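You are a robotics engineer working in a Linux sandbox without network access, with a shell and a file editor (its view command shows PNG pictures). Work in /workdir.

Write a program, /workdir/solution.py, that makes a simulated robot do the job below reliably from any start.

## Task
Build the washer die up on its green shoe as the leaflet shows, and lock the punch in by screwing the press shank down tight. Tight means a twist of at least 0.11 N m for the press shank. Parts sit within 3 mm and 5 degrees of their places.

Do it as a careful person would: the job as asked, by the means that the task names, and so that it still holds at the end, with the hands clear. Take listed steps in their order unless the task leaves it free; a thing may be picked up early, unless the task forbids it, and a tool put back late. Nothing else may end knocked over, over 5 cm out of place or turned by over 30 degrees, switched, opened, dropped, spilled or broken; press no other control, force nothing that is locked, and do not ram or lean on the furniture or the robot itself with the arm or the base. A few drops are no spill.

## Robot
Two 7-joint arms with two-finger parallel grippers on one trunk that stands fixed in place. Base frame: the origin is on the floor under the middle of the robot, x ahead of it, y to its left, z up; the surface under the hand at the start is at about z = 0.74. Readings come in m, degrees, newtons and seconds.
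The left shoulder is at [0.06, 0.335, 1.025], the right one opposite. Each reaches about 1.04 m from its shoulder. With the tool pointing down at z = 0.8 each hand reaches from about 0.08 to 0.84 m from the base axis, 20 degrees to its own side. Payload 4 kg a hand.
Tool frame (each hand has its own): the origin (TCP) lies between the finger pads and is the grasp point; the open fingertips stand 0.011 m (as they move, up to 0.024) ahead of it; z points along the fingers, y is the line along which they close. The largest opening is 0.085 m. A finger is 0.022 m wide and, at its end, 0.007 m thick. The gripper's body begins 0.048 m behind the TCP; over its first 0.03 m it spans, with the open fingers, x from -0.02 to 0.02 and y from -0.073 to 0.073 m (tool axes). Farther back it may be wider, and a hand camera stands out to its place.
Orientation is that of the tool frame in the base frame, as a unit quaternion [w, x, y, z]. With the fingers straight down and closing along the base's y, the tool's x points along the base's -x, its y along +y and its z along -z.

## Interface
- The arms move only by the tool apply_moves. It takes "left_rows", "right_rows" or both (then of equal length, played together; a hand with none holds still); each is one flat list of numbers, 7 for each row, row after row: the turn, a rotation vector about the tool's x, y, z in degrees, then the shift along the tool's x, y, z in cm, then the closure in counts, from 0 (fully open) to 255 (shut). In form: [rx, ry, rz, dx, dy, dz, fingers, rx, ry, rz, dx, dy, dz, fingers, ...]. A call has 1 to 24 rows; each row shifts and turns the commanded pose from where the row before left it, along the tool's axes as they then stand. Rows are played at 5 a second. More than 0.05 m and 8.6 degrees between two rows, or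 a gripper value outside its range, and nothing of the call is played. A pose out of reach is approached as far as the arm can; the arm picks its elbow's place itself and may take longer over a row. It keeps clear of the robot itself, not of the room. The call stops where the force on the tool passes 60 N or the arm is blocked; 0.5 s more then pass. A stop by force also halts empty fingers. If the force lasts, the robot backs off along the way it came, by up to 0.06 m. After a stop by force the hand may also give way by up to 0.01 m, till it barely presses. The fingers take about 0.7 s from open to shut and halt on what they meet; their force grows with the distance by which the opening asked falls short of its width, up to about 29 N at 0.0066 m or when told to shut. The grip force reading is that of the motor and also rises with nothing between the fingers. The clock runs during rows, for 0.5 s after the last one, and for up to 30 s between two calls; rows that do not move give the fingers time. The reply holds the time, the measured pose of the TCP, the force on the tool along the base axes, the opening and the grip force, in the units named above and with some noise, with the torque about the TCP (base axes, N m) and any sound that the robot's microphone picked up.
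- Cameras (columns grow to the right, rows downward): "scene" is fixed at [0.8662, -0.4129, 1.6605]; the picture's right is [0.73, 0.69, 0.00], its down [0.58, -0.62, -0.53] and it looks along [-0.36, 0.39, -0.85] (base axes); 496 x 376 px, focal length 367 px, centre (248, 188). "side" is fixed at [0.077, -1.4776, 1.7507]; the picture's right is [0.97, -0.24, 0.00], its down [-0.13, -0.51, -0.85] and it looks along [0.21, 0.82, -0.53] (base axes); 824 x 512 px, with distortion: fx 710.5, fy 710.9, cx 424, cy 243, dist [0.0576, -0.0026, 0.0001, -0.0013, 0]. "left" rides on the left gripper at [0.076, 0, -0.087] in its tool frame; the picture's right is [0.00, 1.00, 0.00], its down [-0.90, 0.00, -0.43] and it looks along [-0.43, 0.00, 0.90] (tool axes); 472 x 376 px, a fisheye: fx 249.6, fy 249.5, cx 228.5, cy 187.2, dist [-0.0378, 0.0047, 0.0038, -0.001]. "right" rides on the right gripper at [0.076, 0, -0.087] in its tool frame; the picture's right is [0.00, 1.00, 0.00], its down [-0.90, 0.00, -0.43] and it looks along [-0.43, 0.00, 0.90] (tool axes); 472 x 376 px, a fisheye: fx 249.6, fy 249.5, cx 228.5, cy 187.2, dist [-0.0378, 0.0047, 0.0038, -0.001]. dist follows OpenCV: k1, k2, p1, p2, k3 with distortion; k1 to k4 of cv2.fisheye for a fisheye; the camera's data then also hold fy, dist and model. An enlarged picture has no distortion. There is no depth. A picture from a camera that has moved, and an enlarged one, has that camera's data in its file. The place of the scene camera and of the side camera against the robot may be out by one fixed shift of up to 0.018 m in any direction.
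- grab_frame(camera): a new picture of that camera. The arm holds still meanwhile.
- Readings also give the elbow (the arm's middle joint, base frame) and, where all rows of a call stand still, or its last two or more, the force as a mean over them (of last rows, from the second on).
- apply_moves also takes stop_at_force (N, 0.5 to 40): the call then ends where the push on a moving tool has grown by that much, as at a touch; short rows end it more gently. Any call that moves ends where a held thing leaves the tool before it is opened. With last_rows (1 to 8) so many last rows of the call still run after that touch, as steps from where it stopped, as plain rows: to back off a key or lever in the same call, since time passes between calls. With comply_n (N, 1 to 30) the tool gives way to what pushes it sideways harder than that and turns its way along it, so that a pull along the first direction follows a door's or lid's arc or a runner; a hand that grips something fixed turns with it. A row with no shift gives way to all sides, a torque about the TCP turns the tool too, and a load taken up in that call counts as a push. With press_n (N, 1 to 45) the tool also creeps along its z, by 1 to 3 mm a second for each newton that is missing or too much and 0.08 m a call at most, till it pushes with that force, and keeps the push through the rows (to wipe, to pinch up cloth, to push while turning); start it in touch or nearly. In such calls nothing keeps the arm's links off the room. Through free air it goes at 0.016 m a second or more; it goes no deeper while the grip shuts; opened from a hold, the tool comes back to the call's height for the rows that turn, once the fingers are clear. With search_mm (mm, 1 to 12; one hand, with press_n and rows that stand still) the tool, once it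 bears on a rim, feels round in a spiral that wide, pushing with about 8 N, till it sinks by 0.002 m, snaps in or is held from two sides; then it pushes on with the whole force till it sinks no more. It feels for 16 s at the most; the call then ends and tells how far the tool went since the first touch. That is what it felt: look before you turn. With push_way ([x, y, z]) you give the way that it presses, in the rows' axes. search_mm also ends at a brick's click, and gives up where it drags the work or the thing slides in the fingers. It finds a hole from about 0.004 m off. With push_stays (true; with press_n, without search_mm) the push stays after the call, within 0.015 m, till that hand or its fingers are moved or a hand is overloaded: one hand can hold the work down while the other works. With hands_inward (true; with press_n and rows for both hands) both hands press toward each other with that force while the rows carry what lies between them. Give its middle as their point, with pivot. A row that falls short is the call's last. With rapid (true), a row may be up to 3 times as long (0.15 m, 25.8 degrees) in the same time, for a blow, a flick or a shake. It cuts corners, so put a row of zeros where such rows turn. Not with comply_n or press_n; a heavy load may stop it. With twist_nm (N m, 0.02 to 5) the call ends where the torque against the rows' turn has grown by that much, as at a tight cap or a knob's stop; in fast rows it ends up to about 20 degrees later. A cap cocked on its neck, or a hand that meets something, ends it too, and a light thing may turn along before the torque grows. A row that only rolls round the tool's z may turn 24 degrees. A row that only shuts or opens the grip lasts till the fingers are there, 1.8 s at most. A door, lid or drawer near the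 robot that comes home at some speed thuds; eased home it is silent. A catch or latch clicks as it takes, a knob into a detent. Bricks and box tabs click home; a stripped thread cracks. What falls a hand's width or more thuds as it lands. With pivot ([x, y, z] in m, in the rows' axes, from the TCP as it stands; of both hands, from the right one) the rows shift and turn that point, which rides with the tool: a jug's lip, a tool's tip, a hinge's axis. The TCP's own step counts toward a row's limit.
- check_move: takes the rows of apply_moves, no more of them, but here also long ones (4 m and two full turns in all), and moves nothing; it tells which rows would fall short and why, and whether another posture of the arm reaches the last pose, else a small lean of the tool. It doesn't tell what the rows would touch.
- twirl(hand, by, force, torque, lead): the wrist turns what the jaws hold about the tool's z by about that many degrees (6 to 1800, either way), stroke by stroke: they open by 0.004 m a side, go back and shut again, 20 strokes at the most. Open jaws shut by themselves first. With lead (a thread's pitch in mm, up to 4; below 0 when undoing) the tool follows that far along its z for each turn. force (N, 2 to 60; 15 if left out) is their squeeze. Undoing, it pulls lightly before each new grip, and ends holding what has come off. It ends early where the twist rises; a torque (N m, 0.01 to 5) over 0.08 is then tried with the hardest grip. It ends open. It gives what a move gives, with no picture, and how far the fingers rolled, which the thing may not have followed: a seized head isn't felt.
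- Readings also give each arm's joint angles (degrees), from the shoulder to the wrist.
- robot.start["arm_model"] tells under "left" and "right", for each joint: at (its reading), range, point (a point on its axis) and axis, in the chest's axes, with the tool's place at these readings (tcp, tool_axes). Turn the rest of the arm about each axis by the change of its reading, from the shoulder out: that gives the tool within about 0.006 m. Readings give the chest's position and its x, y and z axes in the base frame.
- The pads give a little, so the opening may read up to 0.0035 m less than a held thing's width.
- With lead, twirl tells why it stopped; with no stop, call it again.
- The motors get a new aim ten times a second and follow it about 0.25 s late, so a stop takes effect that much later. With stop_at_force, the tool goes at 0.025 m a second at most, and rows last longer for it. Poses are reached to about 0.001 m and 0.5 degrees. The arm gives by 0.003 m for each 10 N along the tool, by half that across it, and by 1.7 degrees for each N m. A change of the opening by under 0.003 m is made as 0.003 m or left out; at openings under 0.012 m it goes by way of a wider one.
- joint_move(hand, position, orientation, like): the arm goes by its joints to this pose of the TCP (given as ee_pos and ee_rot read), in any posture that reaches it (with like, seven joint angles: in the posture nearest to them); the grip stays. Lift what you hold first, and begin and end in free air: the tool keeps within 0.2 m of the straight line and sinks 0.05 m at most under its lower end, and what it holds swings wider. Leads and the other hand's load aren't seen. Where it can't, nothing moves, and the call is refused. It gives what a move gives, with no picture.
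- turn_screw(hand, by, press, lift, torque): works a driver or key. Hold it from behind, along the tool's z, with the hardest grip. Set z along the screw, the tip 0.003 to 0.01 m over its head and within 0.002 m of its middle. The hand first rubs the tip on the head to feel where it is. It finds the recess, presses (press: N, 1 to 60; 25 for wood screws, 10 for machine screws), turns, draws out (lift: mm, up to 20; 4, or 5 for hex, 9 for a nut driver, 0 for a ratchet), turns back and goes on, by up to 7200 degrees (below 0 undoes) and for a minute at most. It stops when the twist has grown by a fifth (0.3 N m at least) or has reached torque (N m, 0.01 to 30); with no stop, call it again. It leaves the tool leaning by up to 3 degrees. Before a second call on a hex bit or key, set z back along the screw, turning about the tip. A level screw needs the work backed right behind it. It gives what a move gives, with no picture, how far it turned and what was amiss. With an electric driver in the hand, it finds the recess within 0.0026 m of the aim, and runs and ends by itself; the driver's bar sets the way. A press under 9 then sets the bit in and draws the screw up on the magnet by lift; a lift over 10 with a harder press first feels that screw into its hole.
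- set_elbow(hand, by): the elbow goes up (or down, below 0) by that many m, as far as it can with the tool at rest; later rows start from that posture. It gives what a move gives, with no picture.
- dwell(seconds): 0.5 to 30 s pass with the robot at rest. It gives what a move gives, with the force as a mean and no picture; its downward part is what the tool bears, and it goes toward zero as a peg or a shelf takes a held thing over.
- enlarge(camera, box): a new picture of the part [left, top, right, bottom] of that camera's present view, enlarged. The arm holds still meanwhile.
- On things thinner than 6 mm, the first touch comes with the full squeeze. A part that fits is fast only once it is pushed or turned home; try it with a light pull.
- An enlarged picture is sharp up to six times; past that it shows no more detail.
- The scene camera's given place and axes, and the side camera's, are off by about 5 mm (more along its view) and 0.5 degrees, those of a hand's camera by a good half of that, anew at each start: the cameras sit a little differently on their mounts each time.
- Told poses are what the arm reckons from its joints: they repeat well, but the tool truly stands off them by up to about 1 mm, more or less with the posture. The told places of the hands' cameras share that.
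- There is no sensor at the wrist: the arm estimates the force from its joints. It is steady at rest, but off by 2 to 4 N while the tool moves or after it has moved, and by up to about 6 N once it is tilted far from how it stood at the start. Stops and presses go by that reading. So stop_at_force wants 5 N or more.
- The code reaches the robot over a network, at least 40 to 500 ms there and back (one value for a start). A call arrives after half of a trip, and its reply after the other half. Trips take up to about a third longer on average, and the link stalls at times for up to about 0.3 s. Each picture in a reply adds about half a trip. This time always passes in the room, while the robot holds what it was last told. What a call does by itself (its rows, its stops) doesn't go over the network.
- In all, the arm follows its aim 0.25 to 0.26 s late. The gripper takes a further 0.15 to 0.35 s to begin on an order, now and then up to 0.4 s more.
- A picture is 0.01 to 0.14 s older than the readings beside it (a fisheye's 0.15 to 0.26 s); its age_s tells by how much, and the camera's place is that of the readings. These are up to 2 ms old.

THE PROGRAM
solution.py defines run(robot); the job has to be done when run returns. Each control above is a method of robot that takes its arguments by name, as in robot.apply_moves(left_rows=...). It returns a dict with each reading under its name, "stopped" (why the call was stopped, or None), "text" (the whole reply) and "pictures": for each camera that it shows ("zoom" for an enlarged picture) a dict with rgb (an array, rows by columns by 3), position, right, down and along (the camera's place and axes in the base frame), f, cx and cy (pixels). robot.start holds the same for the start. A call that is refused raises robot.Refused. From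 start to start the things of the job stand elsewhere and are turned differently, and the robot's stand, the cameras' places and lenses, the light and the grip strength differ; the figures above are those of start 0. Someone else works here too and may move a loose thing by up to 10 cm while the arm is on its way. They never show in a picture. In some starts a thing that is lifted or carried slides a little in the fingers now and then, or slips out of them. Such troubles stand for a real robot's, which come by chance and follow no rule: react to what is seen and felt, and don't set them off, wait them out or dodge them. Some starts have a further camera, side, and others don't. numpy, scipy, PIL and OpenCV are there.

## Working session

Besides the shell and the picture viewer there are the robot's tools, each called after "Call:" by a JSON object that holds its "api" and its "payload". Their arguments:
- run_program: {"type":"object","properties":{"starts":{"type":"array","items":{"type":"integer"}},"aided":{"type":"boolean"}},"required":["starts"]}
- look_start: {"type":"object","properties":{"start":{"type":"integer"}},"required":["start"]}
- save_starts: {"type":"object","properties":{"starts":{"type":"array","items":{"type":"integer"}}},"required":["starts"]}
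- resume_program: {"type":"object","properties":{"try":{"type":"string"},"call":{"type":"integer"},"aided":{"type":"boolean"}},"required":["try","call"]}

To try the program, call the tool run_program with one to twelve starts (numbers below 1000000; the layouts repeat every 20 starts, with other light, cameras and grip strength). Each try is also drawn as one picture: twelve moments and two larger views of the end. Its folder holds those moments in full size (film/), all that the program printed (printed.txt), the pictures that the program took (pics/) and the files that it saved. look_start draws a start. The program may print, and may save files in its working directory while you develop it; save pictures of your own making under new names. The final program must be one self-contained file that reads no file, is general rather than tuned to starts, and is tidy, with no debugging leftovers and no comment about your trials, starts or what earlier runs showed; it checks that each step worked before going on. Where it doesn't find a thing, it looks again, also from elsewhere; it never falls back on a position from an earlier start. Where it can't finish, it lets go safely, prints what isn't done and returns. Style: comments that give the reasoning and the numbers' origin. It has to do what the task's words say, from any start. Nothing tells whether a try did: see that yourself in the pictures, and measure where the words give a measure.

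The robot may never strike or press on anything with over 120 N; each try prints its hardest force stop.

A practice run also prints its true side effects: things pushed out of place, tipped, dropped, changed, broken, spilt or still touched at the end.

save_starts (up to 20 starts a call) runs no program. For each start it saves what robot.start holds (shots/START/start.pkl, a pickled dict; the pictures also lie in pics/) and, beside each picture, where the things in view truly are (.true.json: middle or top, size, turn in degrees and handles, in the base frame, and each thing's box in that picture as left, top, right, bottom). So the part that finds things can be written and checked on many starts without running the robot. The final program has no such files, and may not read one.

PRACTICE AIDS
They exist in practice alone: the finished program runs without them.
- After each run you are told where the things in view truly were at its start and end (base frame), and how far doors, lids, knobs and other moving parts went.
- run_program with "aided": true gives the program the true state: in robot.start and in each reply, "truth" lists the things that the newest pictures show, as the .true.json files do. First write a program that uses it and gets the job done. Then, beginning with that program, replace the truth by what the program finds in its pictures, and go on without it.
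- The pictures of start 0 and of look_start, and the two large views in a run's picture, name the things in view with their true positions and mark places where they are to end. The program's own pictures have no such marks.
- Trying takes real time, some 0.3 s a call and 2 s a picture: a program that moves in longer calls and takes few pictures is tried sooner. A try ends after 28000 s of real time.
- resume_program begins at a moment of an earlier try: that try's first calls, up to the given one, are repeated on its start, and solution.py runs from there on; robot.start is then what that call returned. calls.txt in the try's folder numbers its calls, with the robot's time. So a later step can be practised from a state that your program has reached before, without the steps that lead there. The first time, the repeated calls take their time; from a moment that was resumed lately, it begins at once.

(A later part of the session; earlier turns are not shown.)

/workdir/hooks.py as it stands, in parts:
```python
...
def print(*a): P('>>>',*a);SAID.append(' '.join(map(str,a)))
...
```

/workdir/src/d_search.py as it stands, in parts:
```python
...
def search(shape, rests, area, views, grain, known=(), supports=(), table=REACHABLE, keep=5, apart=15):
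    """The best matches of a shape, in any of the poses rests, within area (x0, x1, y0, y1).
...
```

Call:
{"api": "run_program", "payload": {"starts": [46,47,48,49,50,51], "aided": true}}

```text
start 46: the program ran to its end; ended at 1158 s after 652 calls; force stops 0; side effects: none; picture: runs/026_start46/film.png
truly, at the start (base frame, m): guide pillar middle [0.554, 0.36, 0.801], turned -84.0 degrees; die spring middle [0.675, 0.075, 0.756], turned -79.0 degrees; guide pillar middle [0.563, 0.272, 0.801], turned -84.0 degrees; die spring middle [0.63, -0.044, 0.756], turned -56.0 degrees; die ring middle [0.643, 0.4, 0.75], turned -137.0 degrees; stripper plate middle [0.484, -0.228, 0.768], turned -84.0 degrees; punch plate middle [0.556, -0.22, 0.774], turned -84.0 degrees; piercing punch middle [0.685, -0.086, 0.774], turned -46.0 degrees; press shank middle [0.688, -0.356, 0.758], turned 179.0 degrees; plate holder middle [0.556, -0.22, 0.762], turned -84.0 degrees; pillar holder middle [0.493, 0.309, 0.76], turned -84.0 degrees
truly, at the end (base frame, m): guide pillar middle [0.554, 0.36, 0.801], turned -84.0 degrees; die spring middle [0.675, 0.075, 0.756], turned -79.0 degrees; guide pillar middle [0.563, 0.272, 0.801], turned -84.0 degrees; die spring middle [0.63, -0.044, 0.756], turned -56.0 degrees; die ring middle [0.67, 0.439, 0.75], turned 4.0 degrees; stripper plate middle [0.484, -0.228, 0.768], turned -84.0 degrees; punch plate middle [0.556, -0.22, 0.774], turned -84.0 degrees; piercing punch middle [0.685, -0.086, 0.774], turned -46.0 degrees; press shank middle [0.688, -0.356, 0.758], turned 179.0 degrees; pillar holder middle [0.493, 0.309, 0.76], turned -84.0 degrees; plate holder middle [0.556, -0.22, 0.762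], turned -84.0 degrees
DROP e ring | slip. | the fingers shut to 0 mm on a part 30 mm wide. | Stopped, as the die ring could not be fitted. Parts not fitted: die ring, guide pillar, guide pillar, stripper plate, die spring, die spring, punch plate, piercing punch, press shank. The press shank is not known to be tight. | END t=1158 cpu=164

start 47: the program ran to its end; ended at 848 s after 505 calls; force stops 0; side effects: die spring on the floor; picture: runs/026_start47/film.png
truly, at the start (base frame, m): guide pillar middle [0.525, 0.265, 0.801], turned -83.0 degrees; die spring middle [0.486, 0.343, 0.756], turned -12.0 degrees; guide pillar middle [0.536, 0.177, 0.801], turned -83.0 degrees; die spring middle [0.27, 0.272, 0.756], turned -124.0 degrees; die ring middle [0.36, -0.002, 0.75], turned -62.0 degrees; stripper plate middle [0.278, -0.225, 0.768], turned -88.0 degrees; punch plate middle [0.35, -0.222, 0.774], turned -88.0 degrees; piercing punch middle [0.698, -0.161, 0.774], turned -13.0 degrees; press shank middle [0.462, -0.354, 0.758], turned -166.0 degrees; pillar holder middle [0.465, 0.212, 0.76], turned -83.0 degrees; plate holder middle [0.35, -0.222, 0.762], turned -88.0 degrees; washer die leaflet middle [0.749, 0.312, 0.873], turned -104.0 degrees
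truly, at the end (base frame, m): guide pillar middle [0.425, 0.046, 0.796], turned -125.0 degrees; die spring middle [0.207, 1.046, 0.015], turned 138.0 degrees; guide pillar middle [0.425, -0.046, 0.796], turned -165.0 degrees; die spring middle [0.426, -0.046, 0.803], turned -61.0 degrees; die ring middle [0.425, 0.0, 0.767], turned 130.0 degrees; stripper plate middle [0.425, 0.0, 0.782], turned -90.0 degrees; punch plate middle [0.35, -0.222, 0.774], turned -88.0 degrees; piercing punch middle [0.698, -0.161, 0.774], turned -13.0 degrees; press shank middle [0.462, -0.354, 0.758], turned -166.0 degrees; pillar holder middle [0.465, 0.212, 0.76], turned -83.0 degrees; washer die leaflet middle [0.749, 0.312, 0.873], turned -104.0 degrees; plate holder middle [0.35, -0.222, 0.762], turned -88.0 degrees
truly, parts that move: right window handle turns from 0 (shut) to 90 (open) degrees: 0 at the start, 0 to 0 on the way, 0 at the end
DROP  plate | slip. | DROP spring | slip. | DROP spring | slip. | Stopped, as the die spring can't be found. Parts not fitted: die spring, punch plate, piercing punch, press shank. The press shank is not known to be tight. | END t=848 cpu=167

start 48: the program ran to its end; ended at 2214 s after 1295 calls; force stops 0; side effects: die stripper was dropped, not set down; die shank was dropped, not set down; die spring was dropped, not set down; picture: runs/026_start48/film.png
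truly, at the start (base frame, m): guide pillar middle [0.478, 0.383, 0.801], turned -76.0 degrees; die spring middle [0.39, 0.073, 0.756], turned 119.0 degrees; guide pillar middle [0.498, 0.297, 0.801], turned -76.0 degrees; die spring middle [0.359, 0.128, 0.756], turned 13.0 degrees; die ring middle [0.424, 0.189, 0.75], turned 66.0 degrees; stripper plate middle [0.373, -0.278, 0.768], turned -55.0 degrees; punch plate middle [0.432, -0.237, 0.774], turned -55.0 degrees; piercing punch middle [0.498, -0.089, 0.774], turned -39.0 degrees; press shank middle [0.609, -0.251, 0.758], turned 112.0 degrees; pillar holder middle [0.424, 0.324, 0.76], turned -76.0 degrees; washer die leaflet middle [0.77, 0.352, 0.873], turned -84.0 degrees; plate holder middle [0.432, -0.237, 0.762], turned -55.0 degrees
truly, at the end (base frame, m): guide pillar middle [0.476, 0.096, 0.796], turned -180.0 degrees; die spring middle [0.474, 0.005, 0.803], turned -141.0 degrees; guide pillar middle [0.474, 0.004, 0.796], turned -112.0 degrees; die spring middle [0.476, 0.096, 0.803], turned 136.0 degrees; die ring middle [0.475, 0.05, 0.767], turned 179.0 degrees; stripper plate middle [0.475, 0.05, 0.782], turned -90.0 degrees; punch plate middle [0.475, 0.05, 0.83], turned 88.0 degrees; piercing punch middle [0.475, 0.05, 0.818], turned -83.0 degrees; press shank middle [0.475, 0.05, 0.856], turned -176.0 degrees; pillar holder middle [0.424, 0.324, 0.76], turned -77.0 degrees; plate holder middle [0.432, -0.237, 0.762], turned -55.0 degrees; washer die leaflet middle [0.77, 0.352, 0.873], turned -84.0 degrees
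DROP  plate | slip. | DROP spring | slip. | DROP spring | slip. | DROP  shank | slip. | slip. | DONE. | END t=2214 cpu=319

start 49: the program ran to its end; ended at 2216 s after 978 calls; force stops 0; side effects: none; picture: runs/026_start49/film.png
truly, at the start (base frame, m): guide pillar middle [0.514, 0.315, 0.801], turned -83.0 degrees; die spring middle [0.619, 0.015, 0.756], turned 155.0 degrees; guide pillar middle [0.525, 0.228, 0.801], turned -83.0 degrees; die spring middle [0.384, -0.044, 0.756], turned -80.0 degrees; die ring middle [0.45, 0.178, 0.75], turned -179.0 degrees; stripper plate middle [0.314, -0.195, 0.768], turned -91.0 degrees; punch plate middle [0.386, -0.195, 0.774], turned -91.0 degrees; piercing punch middle [0.598, -0.154, 0.774], turned 175.0 degrees; press shank middle [0.631, -0.27, 0.758], turned -46.0 degrees; pillar holder middle [0.454, 0.263, 0.76], turned -83.0 degrees; plate holder middle [0.386, -0.195, 0.762], turned -91.0 degrees; washer die leaflet middle [0.773, 0.141, 0.873], turned -94.0 degrees
truly, at the end (base frame, m): guide pillar middle [0.475, 0.046, 0.796], turned -90.0 degrees; die spring middle [0.475, 0.046, 0.803], turned -155.0 degrees; guide pillar middle [0.475, -0.046, 0.796], turned 36.0 degrees; die spring middle [0.476, -0.046, 0.803], turned -42.0 degrees; die ring middle [0.475, 0.0, 0.767], turned -159.0 degrees; stripper plate middle [0.475, 0.0, 0.782], turned -90.0 degrees; punch plate middle [0.475, 0.0, 0.83], turned -91.0 degrees; piercing punch middle [0.475, 0.0, 0.818], turned 13.0 degrees; press shank middle [0.475, 0.0, 0.856], turned 108.0 degrees; pillar holder middle [0.454, 0.263, 0.76], turned -83.0 degrees; plate holder middle [0.386, -0.196, 0.762], turned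 -91.0 degrees
DROP pillar | slip. | DROP pillar | slip. | DROP  plate | slip. | drag stripper plate | drag stripper plate | drag stripper plate | drag stripper plate | drag stripper plate | drag stripper plate | DROP  plate | slip. | drag punch plate | drag punch plate | drag punch plate | the punch plate is no longer where it was. | DROP  shank | slip. | DONE. | END t=2216 cpu=445

start 50: the program ran to its end; ended at 1703 s after 845 calls; force stops 0; side effects: die spring on the floor; picture: runs/026_start50/film.png
truly, at the start (base frame, m): guide pillar middle [0.514, 0.285, 0.801], turned -105.0 degrees; die spring middle [0.607, 0.137, 0.756], turned -128.0 degrees; guide pillar middle [0.492, 0.2, 0.801], turned -105.0 degrees; die spring middle [0.346, -0.048, 0.756], turned 82.0 degrees; die ring middle [0.295, 0.128, 0.75], turned -66.0 degrees; stripper plate middle [0.368, -0.32, 0.768], turned -62.0 degrees; punch plate middle [0.432, -0.286, 0.774], turned -62.0 degrees; piercing punch middle [0.578, -0.045, 0.774], turned 154.0 degrees; press shank middle [0.419, -0.115, 0.758], turned 3.0 degrees; plate holder middle [0.432, -0.286, 0.762], turned -62.0 degrees; pillar holder middle [0.439, 0.259, 0.76], turned -105.0 degrees; washer die leaflet middle [0.775, 0.296, 0.873], turned -89.0 degrees
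truly, at the end (base frame, m): guide pillar middle [0.475, 0.046, 0.796], turned 101.0 degrees; die spring middle [0.475, -0.047, 0.803], turned -122.0 degrees; guide pillar middle [0.475, -0.046, 0.796], turned -155.0 degrees; die spring middle [0.165, -0.629, 0.016], turned -117.0 degrees; die ring middle [0.475, 0.0, 0.767], turned 24.0 degrees; stripper plate middle [0.475, 0.0, 0.782], turned 90.0 degrees; punch plate middle [0.432, -0.286, 0.774], turned -62.0 degrees; piercing punch middle [0.578, -0.045, 0.774], turned 154.0 degrees; press shank middle [0.445, -0.17, 0.758], turned 156.0 degrees; plate holder middle [0.432, -0.286, 0.762], turned -62.0 degrees; pillar holder middle [0.439, 0.26, 0.76], turned -105.0 degrees; washer die leaflet middle [0.775, 0.296, 0.873], turned -89.0 degrees
slip. | slip. | slip. | DROP pillar | slip. | slip. | DROP  plate | slip. | drag stripper plate | DROP spring | slip. | DROP spring | slip. | Stopped, as the die spring can't be found. Parts not fitted: die spring, punch plate, piercing punch, press shank. The press shank is not known to be tight. | END t=1703 cpu=440

start 51: the program ran to its end; ended at 2204 s after 921 calls; force stops 0; side effects: none; picture: runs/026_start51/film.png
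truly, at the start (base frame, m): guide pillar middle [0.515, 0.395, 0.801], turned -66.0 degrees; die spring middle [0.476, 0.315, 0.77], turned -151.0 degrees; guide pillar middle [0.551, 0.315, 0.801], turned -66.0 degrees; die spring middle [0.485, 0.047, 0.756], turned -117.0 degrees; die ring middle [0.261, 0.133, 0.75], turned -178.0 degrees; stripper plate middle [0.295, -0.141, 0.768], turned -101.0 degrees; punch plate middle [0.366, -0.155, 0.774], turned -101.0 degrees; piercing punch middle [0.599, -0.252, 0.774], turned -70.0 degrees; press shank middle [0.411, -0.264, 0.762], turned -100.0 degrees; pillar holder middle [0.473, 0.327, 0.76], turned -66.0 degrees; plate holder middle [0.366, -0.155, 0.762], turned -101.0 degrees; washer die leaflet middle [0.751, 0.179, 0.873], turned -76.0 degrees
truly, at the end (base frame, m): guide pillar middle [0.425, 0.096, 0.796], turned 93.0 degrees; die spring middle [0.424, 0.095, 0.803], turned -134.0 degrees; guide pillar middle [0.426, 0.004, 0.796], turned 55.0 degrees; die spring middle [0.426, 0.005, 0.803], turned -111.0 degrees; die ring middle [0.425, 0.05, 0.767], turned -124.0 degrees; stripper plate middle [0.425, 0.05, 0.782], turned -89.0 degrees; punch plate middle [0.425, 0.05, 0.83], turned -89.0 degrees; piercing punch middle [0.425, 0.05, 0.818], turned -124.0 degrees; press shank middle [0.425, 0.05, 0.856], turned -159.0 degrees; pillar holder middle [0.473, 0.328, 0.76], turned -66.0 degrees; plate holder middle [0.366, -0.155, 0.762], turned -101.0 degrees
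truly, parts that move: right window handle turns from 0 (shut) to 90 (open) degrees: 0 at the start, 0 to 0 on the way, 0 at the end
DROP e ring | slip. | slip. | the guide pillar is no longer where it was. | DROP pillar | slip. | the fingers shut to 0 mm on a part 16 mm wide. | DROP pillar | slip. | slip. | DROP  plate | slip. | slip. | DROP  punch | slip. | DROP  shank | slip. | DONE. | END t=2204 cpu=460
```

```bash
cd /workdir; grep "PLAN\|FORCED\|>>>\|check:\|SHORT" runs/026_start46/log.txt | cut -c1-230; for s in 47 48 49 50 51; do echo == $s; python3 - <<EOF
import re
L=open('runs/026_start$s/log.txt').read().split('\n')
for i,l in enumerate(L):
    if 'FORCED' in l:
        nx=[x for x in L[i:] if 'close(' in x][:1]
        m=re.search(r'at \[(.*?)\].*err \[(.*?)\] true tilt (\d+)',nx[0]) if nx else None
        tr=[round(float(a)-float(b)) for a,b in zip(m.group(1).split(),m.group(2).split())]+[m.group(3)] if m else None
        print(l[:70],tr)
EOF
done
```

```text
[ 107.5]    check: left hand would fall short: row 2 (row 2: joint 1 at its end (1 is at the shoulder); short by 0.011 m and 1.0 degrees; another posture of the arm reaches the last pose) [109.3, -43.3, 83.9, 88.1, 43.1, 95.7, 112
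[ 108.3]    check: left hand would fall short: row 2 (row 2: joint 1 at its end (1 is at the shoulder); short by 0.101 m and 16.0 degrees; another posture of the arm reaches the last pose) [109.3, -43.3, 83.9, 88.1, 43.1, 95.7, 11
[ 109.2]    check: left hand would fall short: row 2 (row 2: joint 1 at its end (1 is at the shoulder); short by 0.01 m and 1.0 degrees; another posture of the arm reaches the last pose) [109.3, -43.3, 83.9, 88.1, 43.1, 95.7, 112.
[ 110.0]    check: left hand would fall short: row 2 (row 2: joint 1 at its end (1 is at the shoulder); short by 0.011 m and 2.0 degrees; another posture of the arm reaches the last pose) [109.3, -43.3, 83.9, 88.1, 43.1, 95.7, 112
[ 110.8]    check: left hand would fall short: row 2 (row 2: joint 1 at its end (1 is at the shoulder); short by 0.077 m and 10.0 degrees; another posture of the arm reaches the last pose) [109.3, -43.3, 83.9, 88.1, 43.1, 95.7, 11
[ 120.2]    check: left hand would fall short: row 2 (row 2: joint 1 at its end (1 is at the shoulder); short by 0.075 m and 7.0 degrees; another posture of the arm reaches the last pose) [109.3, -43.0, 84.4, 87.8, 42.8, 95.6, 113
[ 203.2]    check: left hand would fall short: row 2 (row 2: joint 1 at its end (1 is at the shoulder); short by 0.044 m and 4.0 degrees; another posture of the arm reaches the last pose) [109.0, -43.1, 83.9, 88.6, 43.2, 95.2, 112
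[ 204.0]    check: left hand would fall short: row 2 (row 2: joint 1, 6 at its end (1 is at the shoulder); short by 0.096 m and 9.0 degrees; another posture of the arm reaches the last pose) [109.0, -43.1, 83.9, 88.6, 43.2, 95.2, 
[ 398.4]    check: left hand would fall short: row 3, 4 (row 3: joint 1 at its end (1 is at the shoulder); short by 0.009 m and 3.0 degrees; another posture of the arm reaches the last pose) [110.8, -48.9, 77.0, 88.5, 48.5, 100.9,
[ 400.1]    check: left hand would fall short: row 3, 4 (row 3: joint 1 at its end (1 is at the shoulder); short by 0.008 m and 2.0 degrees; another posture of the arm reaches the last pose) [110.8, -48.9, 77.0, 88.5, 48.5, 100.9,
[ 401.7]    check: left hand would fall short: row 2, 3 (row 2: joint 1 at its end (1 is at the shoulder); short by 0.008 m and 2.0 degrees; another posture of the arm reaches the last pose) [110.8, -48.9, 77.0, 88.5, 48.5, 100.9,
[ 403.3]    check: left hand would fall short: row 2, 3 (row 2: joint 1 at its end (1 is at the shoulder); short by 0.009 m and 1.0 degrees; another posture of the arm reaches the last pose) [110.8, -48.9, 77.0, 88.5, 48.5, 100.9,
[ 404.8]    check: left hand would fall short: row 2, 3 (row 2: joint 1 at its end (1 is at the shoulder); short by 0.009 m and 0.0 degrees; another posture of the arm reaches the last pose) [110.8, -48.9, 77.0, 88.5, 48.5, 100.9,
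[ 406.3]    check: left hand would fall short: row 2, 3 (row 2: joint 1 at its end (1 is at the shoulder); short by 0.009 m and 0.0 degrees; another posture of the arm reaches the last pose) [110.8, -48.9, 77.0, 88.5, 48.5, 100.9,
[ 407.7]    check: left hand would fall short: row 2, 3 (row 2: joint 1 at its end (1 is at the shoulder); short by 0.009 m and 2.0 degrees; another posture of the arm reaches the last pose) [110.8, -48.9, 77.0, 88.5, 48.5, 100.9,
[ 409.1]    check: left hand would fall short: row 2, 3 (row 2: joint 1 at its end (1 is at the shoulder); short by 0.009 m and 1.0 degrees; another posture of the arm reaches the last pose) [110.8, -48.9, 77.0, 88.5, 48.5, 100.9,
[ 410.5]    check: left hand would fall short: row 2, 3 (row 2: joint 1 at its end (1 is at the shoulder); short by 0.009 m and 1.0 degrees; another posture of the arm reaches the last pose) [110.8, -48.9, 77.0, 88.5, 48.5, 100.9,
[ 411.9]    check: left hand would fall short: row 3, 4 (row 3: joint 1 at its end (1 is at the shoulder); short by 0.008 m and 2.0 degrees; another posture of the arm reaches the last pose) [110.8, -48.9, 77.0, 88.5, 48.5, 100.9,
[ 413.3]    check: left hand would fall short: row 3, 4 (row 3: joint 1 at its end (1 is at the shoulder); short by 0.008 m and 2.0 degrees; another posture of the arm reaches the last pose) [110.8, -48.9, 77.0, 88.5, 48.5, 100.9,
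[ 414.6]    check: left hand would fall short: row 3, 4 (row 3: joint 1 at its end (1 is at the shoulder); short by 0.008 m and 3.0 degrees; another posture of the arm reaches the last pose) [110.8, -48.9, 77.0, 88.5, 48.5, 100.9,
[ 415.8] PLAN die ring left final=False pitch 0 w 30 cost 0.6 pick [642.5 399.6 771.6] lean 0 [586.  55.  62.] place [670.5 357.7 771.4] lean 0 [610.  59. -13.] 8s
[ 432.5] FORCED DROP die ring [670.4 357.5 764. ]
[ 434.9] >>> Trying again: the part slipped out of the fingers.
[ 461.1]    check: left hand would fall short: row 4, 5 (row 4: joint 1 at its end (1 is at the shoulder); short by 0.01 m and 4.0 degrees; another posture of the arm reaches the last pose) [109.0, -43.0, 84.1, 88.5, 42.8, 95.2, 1
[ 462.4]    check: left hand would fall short: row 4, 5 (row 4: joint 1 at its end (1 is at the shoulder); short by 0.01 m and 5.0 degrees; another posture of the arm reaches the last pose) [109.0, -43.0, 84.1, 88.5, 42.8, 95.2, 1
[ 464.6] PLAN die ring left final=False pitch 0 w 30 cost 0.6 pick [667.4 360.1 771.4] lean 0 [606.  58. -47.] place [670.5 437.7 771.4] lean 0 [620.  60. -20.] 2s
[ 535.0] PLAN die ring left final=False pitch 0 w 30 cost 0.6 pick [670.5 437.6 771.8] lean 0 [620.  60. -15.] place [670.5 437.7 771.4] lean 0 [620.  60. -20.] 1s
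[ 548.6] >>> Trying again: the fingers shut to 0 mm on a part 30 mm wide.
[ 671.0] PLAN die ring left final=False pitch 10 w 30 cost 0.6 pick [718.4 490.6 771.1] lean 10 [635.  56. -62.] place [670.5 434.9 771.1] lean 10 [ 612.   61. -107.] 2s
[ 746.2] PLAN die ring left final=False pitch 0 w 30 cost 0.6 pick [670.5 437.8 771.6] lean 0 [620.  60.  19.] place [670.5 437.7 771.4] lean 0 [620.  60. -20.] 2s
[ 815.9] PLAN die ring left final=False pitch 0 w 30 cost 0.6 pick [670.6 437.8 771.6] lean 0 [620.  60.  65.] place [670.5 437.7 771.4] lean 0 [620.  60. -20.] 2s
[ 884.5] PLAN die ring left final=False pitch 0 w 30 cost 0.6 pick [670.7 439.  771.5] lean 0 [620.  60.   9.] place [670.5 437.7 771.4] lean 0 [620.  60. -20.] 2s
[ 952.9] PLAN die ring left final=False pitch 0 w 30 cost 0.6 pick [669.8 437.9 771.6] lean 0 [619.  60.  80.] place [670.5 437.7 771.4] lean 0 [620.  60. -20.] 2s
[1022.8] PLAN die ring left final=False pitch 0 w 30 cost 0.6 pick [670.6 437.1 771.7] lean 0 [620.  60.  80.] place [670.5 437.7 771.4] lean 0 [620.  60. -20.] 2s
[1091.5] PLAN die ring left final=False pitch 0 w 30 cost 0.6 pick [669.8 438.  771.7] lean 0 [619.  60.  44.] place [670.5 437.7 771.4] lean 0 [620.  60. -20.] 2s
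[1153.6] >>> Stopped, as the die ring could not be fitted. Parts not fitted: die ring, guide pillar, guide pillar, stripper plate, die spring, die spring, punch plate, piercing punch, press shank. The press shank is not known to b
[1157.5] >>> END t=1158 cpu=164
== 47
[ 403.8] FORCED DROP stripper plate [405.2 -32.  875.4] [284, -56, 745, '180']
[ 611.0] FORCED DROP die spring [478.  302.  805.1] [513, 324, 755, '90']
[ 669.3] FORCED DROP die spring [513.  276.  820.6] [426, -46, 803, '0']
== 48
[ 750.4] FORCED DROP stripper plate [467.   32.6 875.3] None
[1055.5] FORCED DROP die spring [412.2  70.1 794.5] None
[1261.0] FORCED DROP die spring [463.5  88.2 875.2] [475, 5, 803, '0']
[1728.5] FORCED DROP press shank [ 665.1 -227.1  779.5] [664, -237, 765, '0']
== 49
[ 410.3] FORCED DROP guide pillar [498.   70.1 804.4] [490, 94, 766, '68']
[ 481.8] FORCED DROP guide pillar [478.8 -30.6 805.7] [404, -70, 748, '90']
[ 763.3] FORCED DROP stripper plate [465.  -15.1 875. ] [392, -33, 760, '90']
[1253.8] FORCED DROP punch plate [ 423.4 -114.8  865.8] [416, -136, 768, '11']
[1955.0] FORCED DROP press shank [ 573.9 -138.8  780.5] [584, -157, 765, '0']
== 50
[ 545.4] FORCED DROP guide pillar [497.4 174.4 805.2] [520, 127, 748, '90']
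[1017.6] FORCED DROP stripper plate [457.2 -52.8 873.8] [464, -123, 745, '0']
[1240.0] FORCED DROP die spring [475.7 -44.7 872.1] [370, -46, 755, '90']
[1378.4] FORCED DROP die spring [450.9 -51.5 872.3] [607, 137, 756, '0']
== 51
[ 355.7] FORCED DROP die ring [307.2 110.4 780.5] [290, 119, 750, '0']
[ 745.7] FORCED DROP guide pillar [509.5  -5.4 791.2] [518, 76, 748, '90']
[ 971.8] FORCED DROP guide pillar [506.7  82.7 795.4] [522, 99, 791, '180']
[1325.6] FORCED DROP punch plate [424.9  50.5 872.1] [270, 18, 751, '0']
[1603.1] FORCED DROP piercing punch [499.3 -81.1 795.8] [527, -54, 748, '87']
[1794.4] FORCED DROP press shank [ 475.1 -245.3  792.6] [526, -386, 758, '103']
```

```bash
cd /workdir && grep -v "overview\|inhand\|hover\|picked\|let go" runs/026_start49/log.txt | sed -n '/FORCED DROP stripper/,/FORCED DROP press/p' | grep -v "die spring\|piercing" | cut -c1-170 | head -70
```

```text
[ 763.3] FORCED DROP stripper plate [465.  -15.1 875. ]
[ 766.4] >>> Trying again: the part slipped out of the fingers.
[ 775.1]   close(2) stripper plate at [476.6  -1.7 791.3] tilt 1.5 score 0.05 err [84.6 31.3 31.3] true tilt 90 from [476.1  -0.6 782. ] 12s
[ 775.1] SURVEY
[ 850.8]   close(2) stripper plate at [392.9 -33.1 760.1] tilt 90.2 score 0.62 err [ 0.9 -0.1  0.1] true tilt 90 from [408.8 -33.9 744.4] 17s
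[ 878.4] PLAN none stripper plate at [392.9 -33.1 760.1] tilt 90.2 score 0.62 err [ 0.9 -0.1  0.1] true tilt 90
[ 878.4] DRAG ('right', array([392.9, -33.1, 803.8]), array([ 1.2, 80. ,  0. ])) 1s
[ 897.5]     apply_moves right [392.7 -31.6 803.8] F [1.3 0.8 0.7] [ 25.  40. -26. 104.  26.  42. -35.] stopped in row 16 (right hand): the force on the tool changed by a
[ 917.3]   close(2) stripper plate at [396.8  45.9 760.4] tilt 90.2 score 0.68 err [ 0.8 -0.1  0.4] true tilt 90 from [394.1  46.8 760.1] 6s
[ 917.3] PLAN none stripper plate at [396.8  45.9 760.4] tilt 90.2 score 0.68 err [ 0.8 -0.1  0.4] true tilt 90
[ 917.3] DRAG ('right', array([396.8,  45.9, 804.2]), array([-17.3,  10. ,   0. ])) 1s
[ 939.2]     apply_moves right [396.3  46.2 804.1] F [ 0.9  0.6 -0.8] [ 41.  43. -12.  93.  12.  45. -88.] stopped in row 16 (right hand): the force on the tool changed b
[ 952.3]   close(2) stripper plate at [380.9  56.4 759.3] tilt 90.2 score 0.54 err [ 0.9 -0.6 -0.7] true tilt 90 from [379.5  55.9 760.4] 2s
[ 952.3] PLAN none stripper plate at [380.9  56.4 759.3] tilt 90.2 score 0.54 err [ 0.9 -0.6 -0.7] true tilt 90
[ 952.3] DRAG ('right', array([380.9,  56.4, 803.2]), array([-10. ,  17.3,   0. ])) 1s
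[ 965.8]     apply_moves right [381.3  57.7 804. ] F [2.6 0.4 0.3] [ 32.  46. -30.  92.  29.  49. -24.] stopped in row 17 (right hand): the force on the tool changed by a
[ 979.9]   close(2) stripper plate at [370.1  74.6 760.6] tilt 90.2 score 0.68 err [ 1.1 -0.4  0.6] true tilt 90 from [370.9  73.7 759.3] 4s
[ 979.9] PLAN none stripper plate at [370.1  74.6 760.6] tilt 90.2 score 0.68 err [ 1.1 -0.4  0.6] true tilt 90
[ 979.9] DRAG ('right', array([370.1,  74.6, 804.4]), array([-0.2, 20. ,  0. ])) 1s
[ 999.3]     apply_moves right [370.8  75.5 803.8] F [ 1.6 -0.6  1.4] [ 46.  44. -11.  91.  11.  46. -91.] stopped in row 16 (right hand): the force on the tool changed b
[1012.8]   close(2) stripper plate at [370.5  92.7 760.9] tilt 90.4 score 0.57 err [ 1.5 -0.3  0.9] true tilt 90 from [370.   94.6 760.6] 2s
[1012.8] PLAN none stripper plate at [370.5  92.7 760.9] tilt 90.4 score 0.57 err [ 1.5 -0.3  0.9] true tilt 90
[1012.8] DRAG ('right', array([370.5,  92.7, 804.7]), array([-10.2,  17.2,   0. ])) 1s
[1026.2]     apply_moves right [370.7  93.7 803.9] F [ 1.4 -0.8  1.2] [ 47.  45. -11.  88.  10.  48. -92.] stopped in row 16 (right hand): the force on the tool changed b
[1039.8]   close(2) stripper plate at [362.8 106.8 759.7] tilt 90.3 score 0.58 err [ 0.8 -1.2 -0.3] true tilt 90 from [360.3 109.9 760.9] 12s
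[1039.8] PLAN none stripper plate at [362.8 106.8 759.7] tilt 90.3 score 0.58 err [ 0.8 -1.2 -0.3] true tilt 90
[1039.8] DRAG ('right', array([362.8, 106.8, 803.5]), array([17.5, -9.8,  0. ])) 1s
[1062.7]     apply_moves right [362.4 107.8 804. ] F [1.2 0.6 0.7] [ 50.  46.  -9.  86.   9.  49. -92.] stopped in row 16 (right hand): the force on the tool changed by a
[1076.8]   close(2) stripper plate at [387.5  99.6 745.4] tilt 2.2 score 0.55 err [ 1.5 -0.4  0.4] true tilt 0 from [380.2  97.  759.7] 4s
[1076.8] PLAN stripper plate right final=True pitch 0 w 39.6 cost 2.2 pick [386.7  99.7 766.2] lean 2 [541.  45. -20.] place [476.1  -0.6 802.8] lean 0 [541.  51. -34.] 0
[1119.8]     apply_moves right [475.5   1.2 803.2] F [ 1.9  1.3 -2.2] [ 18.  51. -37.  86.  36.  55.  24.] stopped in row 4 (right hand): the force on the tool changed by
[1131.4]   close(2) stripper plate at [475.8  -0.4 783. ] tilt 0.1 score 0.59 err [ 0.8 -0.4  1. ] true tilt 0 from [476.1  -0.6 782. ] 3s
[1233.6] PLAN punch plate left final=True pitch 0 w 43.8 cost 0.0 pick [ 386.5 -196.3  783.9] lean 0 [627.  60.  24.] place [476.1  -0.6 839.7] lean 0 [550.  56.  36.] 0s
[1253.8] FORCED DROP punch plate [ 423.4 -114.8  865.8]
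[1256.9] >>> Trying again: the part slipped out of the fingers.
[1266.7]   close(2) punch plate at [ 416.1 -136.1  767.5] tilt 11.3 score 0.56 err [ 0.1 -0.1 -0.5] true tilt 11 from [ 423.4 -114.7  751.5] 14s
[1295.7]   close(4) punch plate at [ 416.2 -136.1  767.4] tilt 11.4 score 0.55 err [ 0.2 -0.1 -0.6] true tilt 11 from [ 416.1 -136.1  767.5] 11s
[1295.7] PLAN none punch plate at [ 416.2 -136.1  767.4] tilt 11.4 score 0.55 err [ 0.2 -0.1 -0.6] true tilt 11
[1295.7] DRAG ('left', array([ 416.2, -136.1,  804.5]), array([-99.1,  67.7,   0. ])) 0s
[1329.6]     apply_moves left [ 415.8 -136.3  803.5] F [-1.3  0.1  0.1] [ 26.  67. -63.  72.  58.  74.  92.] stopped in row 17 (left hand): the force on the tool changed 
[1335.2]    SHORT left goal [316.5 -67.7 804.5] at [ 365.8 -102.7  775.3] tw 0.6 49 [ 24.  65. -61.  87.  60.  66.  82.] {'press_n': 6}
[1348.0]   close(2) punch plate at [316.4 -69.  767.5] tilt 11.4 score 0.00 err [-96.6  66.   -0.5] true tilt 11 from [317.1 -68.5 767.4] 10s
[1348.0] SURVEY
[1417.8]   close(2) punch plate at [ 413.8 -136.1  767.4] tilt 11.2 score 0.65 err [ 0.8 -1.1 -0.6] true tilt 11 from [ 412.7 -134.3  775.4] 6s
[1417.8] PLAN none punch plate at [ 413.8 -136.1  767.4] tilt 11.2 score 0.65 err [ 0.8 -1.1 -0.6] true tilt 11
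[1417.8] DRAG ('left', array([ 413.8, -136.1,  804.5]), array([-96.,  72.,   0.])) 0s
[1444.9]     apply_moves left [ 414.6 -137.3  803.8] F [-0.6  0.9  0.5] [ 28.  65. -58.  72.  54.  71.  94.] stopped in row 17 (left hand): the force on the tool changed 
[1450.5]    SHORT left goal [318.4 -64.3 804.8] at [ 366.6 -100.2  775.3] tw 0.1 49 [ 25.  62. -57.  87.  56.  62.  84.] {'press_n': 6}
[1463.4]   close(2) punch plate at [318.2 -63.1 767.7] tilt 11.2 score 0.00 err [-91.8  70.9   0.7] true tilt 11 from [317.8 -64.1 767.4] 8s
[1463.4] SURVEY
[1533.6]   close(2) punch plate at [ 410.4 -134.8  766.9] tilt 11.1 score 0.64 err [ 0.4 -0.8 -0.1] true tilt 11 from [ 412.3 -133.8  773.8] 6s
[1533.6] PLAN none punch plate at [ 410.4 -134.8  766.9] tilt 11.1 score 0.64 err [ 0.4 -0.8 -0.1] true tilt 11
[1533.6] DRAG ('left', array([ 410.4, -134.8,  803.9]), array([-91.8,  77.3,   0. ])) 0s
[1560.9]     apply_moves left [ 411.3 -135.3  803.3] F [-0.4 -1.   0.3] [ 28.  64. -56.  73.  53.  70.  94.] stopped in row 17 (left hand): the force on the tool changed 
[1566.5]    SHORT left goal [319.3 -57.  804.3] at [365.4 -95.8 774.1] tw 0.6 49 [ 26.  61. -55.  88.  55.  61.  86.] {'press_n': 6}
[1579.4]   close(2) punch plate at [318.6 -58.1 766.8] tilt 11.1 score 0.00 err [-88.4  74.9  -0.2] true tilt 11 from [318.7 -57.5 766.9] 8s
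[1579.4] SURVEY
[1647.7]   close(2) punch plate at [ 408.3 -133.7  767.1] tilt 10.6 score 0.63 err [ 1.3 -0.7  0.1] true tilt 11 from [ 409.1 -134.6  756.7] 6s
[1659.8] PLAN punch plate left final=False pitch -10 w 24 cost 5.2 pick [ 408.3 -132.3  793.3] lean 1 [584.  54.  38.] place [593.8 448.3 777. ] lean 10 [587.  60. -57.] 
[1706.5]   close(2) punch plate at [594.4 445.  751.7] tilt 0.4 score 0.62 err [1.4 0.  0.7] true tilt 0 from [592.1 445.4 751. ] 5s
[1706.5] PLAN punch plate left final=True pitch 0 w 43.8 cost 2.2 pick [594.3 445.  767.4] lean 0 [547.  49. 110.] place [476.1  -0.6 845.7] lean 0 [551.  57.  36.] 0s
[1724.7] >>> Trying again: the punch plate is no longer where it was.
[1734.0]   close(2) punch plate at [582.8 469.1 750.4] tilt 172.8 score 0.21 err [-18.2 -36.9  -0.6] true tilt 0 from [594.4 445.  751.7] 14s
[1764.8]   close(4) punch plate at [602.7 505.5 751. ] tilt 0.2 score 0.54 err [ 1.7 -0.5  0. ] true tilt 0 from [582.8 469.1 750.4] 10s
[1764.8] PLAN punch plate left final=True pitch 0 w 43.8 cost 2.2 pick [602.7 505.4 766.7] lean 0 [572.  53. -63.] place [476.1  -0.6 845.7] lean 0 [551.  57.  36.] 0s
[1820.9]   close(2) punch plate at [476.7  -1.1 830.9] tilt 2.2 score 0.57 err [ 1.7 -0.1  0.9] true tilt 0 from [476.1  -0.6 830. ] 4s
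[1880.0] PLAN press shank right final=False pitch 60 w 35.6 cost 3.2 pick [ 633.4 -280.1  774.2] lean 45 [683.  89.  32.] place [ 617.  -212.8  769.1] lean 60 [ 649.   80
[1915.4]     apply_moves right [ 617.3 -212.7  770.3] F [-0.2 -0.9  0.5] [-30.  84. -47.  55.  -7.  76. 117.] stopped in row 8 (right hand): the force on the tool changed
[1929.4]   close(2) press shank at [ 613.2 -194.5  765.2] tilt 0.4 score 0.66 err [ 1.2 -0.5  0.2] true tilt 0 from [ 612.1 -194.6  765. ] 4s
[1929.4] PLAN press shank right final=True pitch 0 w 35.6 cost 0.0 pick [ 613.2 -194.4  777. ] lean 0 [573.  54.  58.] place [476.1  -0.6 873.8] lean 0 [557.  60. -44.] 0
```

```bash
cd /workdir && ls && wc -l src/*.py && cat src/e_arm.py
```

```text
after.py
anom.sh
build.py
cal.pkl
dev.py
ed.py
exp.py
exp1.py
exp2.py
exp_phys.py
exp_phys2.py
exp_phys3.py
exp_phys4.py
explib.py
h2.py
hooks.py
meas.py
mont.py
pics
runs
shots
showlog.py
solution.py
src
src_old
start0
stress.py
t1.py
t10.py
t11.py
t12.py
t13.py
t14.py
t15.py
t16.py
t17.py
t18.py
t19.py
t2.py
t20.py
t21.py
t22.py
t23.py
t3.py
t4.py
t5.py
t6.py
t7.py
t8.py
t9.py
v
  210 src/a_geom.py
   69 src/b_shapes.py
  130 src/c_view.py
  333 src/d_search.py
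  186 src/e_arm.py
  168 src/f_plan.py
  431 src/g_job.py
 1527 total
# ---------------------------------------------------------------- the arms

DOWN = np.diag([-1.0, 1.0, -1.0])       # fingers down, hand camera on the robot's side
UPPER_ARM, FOREARM, HAND = 420.8, 314.4, 309.5      # from arm_model: shoulder, elbow, wrist, TCP
OPEN = 85.0

# Boxes round the hand in the tool's axes, measured in pictures: palm, barrel, plug, camera, its module, wrist.
PALM = (-20, 20, -73, 73, -95, -48)
HAND_BODY = Shape("hand", step=20, boxes=[PALM, (-38, 38, -43, 43, -260, -95), (-54, -31, -15, 15, -120, -82),
                                          (37, 97, -14, 14, -125, -83), (33, 76, -46, 46, -167, -137),
                                          (-48, 48, -55, 55, -360, -260)])


def fingertip(gap):
    """How far the fingertips stand ahead of the TCP: the fingers swing on links of 57 mm."""
    return 24.2 - 57.15 + np.sqrt(57.15 ** 2 - (gap / 2 - 5.2) ** 2)


@functools.lru_cache(None)
def fingers(gap):
    """Both fingers (pad, back, knuckle, outer link) at a gap, and the palm."""
    g, t = gap / 2, fingertip(gap)
    one = [(-11, 11, g, g + 7.5, t - 38, t), (-9, 9, g + 7, g + 13, t - 38, t - 6),
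           (-19.5, 19.5, g, g + 20, t - 52, t - 37), (-14, 14, g + 14, g + 32, t - 60, t - 38)]
    return Shape("fingers", step=20, boxes=one + [(*b[:2], -b[3], -b[2], *b[4:]) for b in one] + [PALM])


def facing(yaw=0.0, pitch=0.0):
    """Fingers down, then pitched about the closing line (above 0 raises the camera), then yawed."""
    return turn(EZ, yaw) @ DOWN @ turn(EY, pitch)


def yaw_and_lean(R):
    """Splits a tool's orientation into a yaw with the fingers down, and a lean (a rotation vector) after that."""
    lean = swing(-EZ, R[:, 2])
    return yaw_of(lean.T @ R @ DOWN), Rotation.from_matrix(lean).as_rotvec()


def glide(A, B, yaw, n):
    """n + 1 poses from A to B, yawing by so much. The lean changes evenly, so the wrist goes nearly straight."""
    (start, lean_a), (_, lean_b) = yaw_and_lean(A[:3, :3]), yaw_and_lean(B[:3, :3])
    return np.array([pose(Rotation.from_rotvec(lean_a + t * (lean_b - lean_a)).as_matrix() @ facing(start + t * yaw),
                          A[:3, 3] + t * (B[:3, 3] - A[:3, 3])) for t in np.linspace(0, 1, n + 1)])


def twist_between(A, B):
    return np.degrees(Rotation.from_matrix(A[:3, :3].T @ B[:3, :3]).magnitude())


def ramp(value, easy, limit):
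    """A cost that is nil up to easy, grows to 4 at limit and is infinite past it."""
    t = np.maximum((value - easy) / (limit - easy), 0)
    return np.where(t > 1, np.inf, 4 * t ** 2)


class Arm:
    """One arm with its gripper and its camera. Both arms share one dict of readings."""

    def __init__(self, robot, side, readings):
        self.robot, self.side, self.readings = robot, side, readings
        self.sign = 1 if side == "left" else -1
        self.shoulder = 1000 * np.add(readings["chest position"], readings["arm_model"][side]["point"][1])
        self.easy_joints = self.joints
        self.home = pose(facing(45 * self.sign), [450, 470 * self.sign, 1060])
        self.closure = 0
        self.mount = np.zeros(6)    # how the camera sits off its told place
        self.offset = np.zeros(3)   # how the hand stands off its told place, as seen at the shoe
        self.lens = readings["pictures"][side]
        self.camera = inverse(self.T) @ View(self.lens, self.mount, self.offset).told
        self.held = None        # the part in the fingers, with its pose in the tool's frame
        self.grasp = None       # how it was taken
        self.barred = []        # poses that proved to be out of reach or blocked

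    def call(self, control, **arguments):
        reply = getattr(self.robot, control)(**arguments)
        self.readings.update(reply)
        return reply

    @property
    def T(self):
        w, x, y, z = self.readings[self.side + "_ee_rot"]
        position = 1000 * np.array(self.readings[self.side + "_ee_pos"]) + self.offset
        return pose(Rotation.from_quat([x, y, z, w]).as_matrix(), position)

    @property
    def gap(self):
        return 1000 * self.readings[self.side + "_finger_gap"]

    @property
    def joints(self):
        return np.array(self.readings[self.side + "_joint angles"])

    @property
    def tangled(self):
        """Whether the arm has strayed from its usual posture: elbow up or outward, wrist bent downward."""
        _, shoulder, swivel, _, forearm, bend, _ = self.joints
        return shoulder < 0 or not -90 < swivel < 35 or abs(forearm) > 90 or bend < 15

    def posture(self, T):
        """For a pose or a stack of them, roughly: the wrist's distance from the shoulder, its bend and its roll."""
        wrist = T[..., :3, 3] - HAND * T[..., :3, 2] - self.shoulder
        far = np.linalg.norm(wrist, axis=-1, keepdims=True)
        along, way = (far ** 2 + UPPER_ARM ** 2 - FOREARM ** 2) / (2 * far), wrist / far
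        up = unit(EZ + [0, 0.4 * self.sign, 0])     # the arm holds its elbow up and a little outward
        out = np.sqrt(np.maximum(UPPER_ARM ** 2 - along ** 2, 0))
        elbow = along * way + out * unit(up - (way @ up)[..., None] * way)
        forearm = np.einsum("...i,...ij->...j", unit(wrist - elbow), T[..., :3, :3])
        return far[..., 0], angle(forearm, EZ), np.degrees(np.arctan2(-forearm[..., 1], forearm[..., 0]))

    def strain(self, T):
        """How awkward each of a stack of poses is; infinite where the arm is unlikely to get there.

        The arm is 735 mm to the wrist, which bends by 117 and rolls by 175 degrees, and flips when straight.
        """
        far, bend, roll = self.posture(T)
        cost = ramp(far, 640, 724) + ramp(far, 340, 260) + ramp(bend, 60, 25) + ramp(bend, 95, 114)
        cost += ramp(np.abs(roll), 110, 168) + ramp(angle(T[:, :3, 2], -EZ), 0, 82)
        for bar in self.barred:
            close = np.linalg.norm(T[:, :3, 3] - bar[:3, 3], axis=1) < 12
            cost[close & (np.linalg.norm(T[:, :3, :3] - bar[:3, :3], axis=(1, 2)) < 0.4)] = np.inf
        return cost

    def route(self, stations, stride=40.0, sweep=8.0):
        """Poses from the present one through the stations, at most stride mm and sweep degrees apart.

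        The hand yaws the long way round where the short one would pass the wrist's end stop.
        """
        poses, roll = [self.T], self.sign * self.joints[6]
        for B in stations:
            A = poses[-1]
            yaw = (yaw_and_lean(B[:3, :3])[0] - yaw_and_lean(A[:3, :3])[0] + 180) % 360 - 180
            rolls = np.unwrap(np.r_[roll, self.posture(glide(A, B, yaw, 8))[2]], period=360)
            roll = rolls[-1]
            if abs(roll) > 185 and abs(roll - rolls[1]) > 5:
                yaw, roll = yaw + 360 * np.sign(roll), roll - 360 * np.sign(roll)
            trial = glide(A, B, yaw, 8)
            degrees = 8 * max(map(twist_between, trial, trial[1:]))
            n = np.ceil(max(np.linalg.norm(B[:3, 3] - A[:3, 3]) / stride, degrees / sweep) - 0.01)
            poses += list(glide(A, B, yaw, int(n))[1:])
        return poses

    def rows(self, poses):
        steps = [inverse(A) @ B for A, B in zip(poses, poses[1:])]
        return [float(x) for S in steps
                for x in (*Rotation.from_matrix(S[:3, :3]).as_rotvec(degrees=True), *S[:3, 3] / 10, self.closure)]

    def play(self, poses, **options):
        """Moves through poses (the first is the present one); gives the reason if that was cut short."""
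        for k in range(0, len(poses) - 1, 24):
            leg = poses[k:k + 25]
            reply = self.call("apply_moves", **{self.side + "_rows": self.rows(leg)}, **options)
            # A push that ends lets the arm spring back by some mm, and small errors of angle add up over the way.
            slack = 8 + 0.015 * np.linalg.norm((leg[-1] - poses[0])[:3, 3])
            short = np.linalg.norm((leg[-1] - self.T)[:3, 3]) > slack or twist_between(leg[-1], self.T) > 4
            if reply["stopped"] or short:
                return reply["stopped"] or "the arm fell short"

    def go(self, *stations, stride=40.0, **options):
        return self.play(self.route(stations, stride), **options)

    def can_reach(self, *stations):
        rows = self.rows(self.route(stations, 400.0, 90.0))
        return not rows or "every row is in reach" in self.robot.check_move(**{self.side + "_rows": rows})["text"]

    def set_gap(self, gap):
        # Measured: the gap falls by 0.334 mm a count.
        self.closure = int(np.clip(round((OPEN - gap) / 0.334), 0, 255))
        self.play([self.T] * 2)

    def enlarge(self, box):
        # The picture is up to 0.26 s older than its pose, and the arm creeps on for about as long.
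        self.call("dwell", seconds=0.6)
        picture = self.robot.enlarge(camera=self.side, box=[int(x) for x in box])["pictures"]["zoom"]
        return View(picture, self.mount, self.offset, [Thing(fingers(round(self.gap)), self.T)])

    def look(self, points, margin):
        """An enlarged picture of the part of the camera's view that holds the points, and margin mm more."""
        v = apply(inverse(self.T @ self.camera), points)
        theta = np.arccos(unit(v)[:, 2])
        f, centre = self.lens["f"], [self.lens["cx"], self.lens["cy"]]
        pixels = unit(v[:, :2]) * (f * theta * (1 + self.lens["dist"][0] * theta ** 2))[:, None] + centre
        size = np.array(self.lens["rgb"].shape[1::-1])
        # A box under 100 pixels shows hardly more detail; one over 240 is too wide for a flat picture.
        half = np.clip(np.ptp(pixels, axis=0).max() / 2 + margin * f / np.linalg.norm(v, axis=1).mean(), 50, 120)
        middle = np.clip((pixels.min(0) + pixels.max(0)) / 2, half, size - half)
        return self.enlarge(np.r_[middle - half, middle + half])
```

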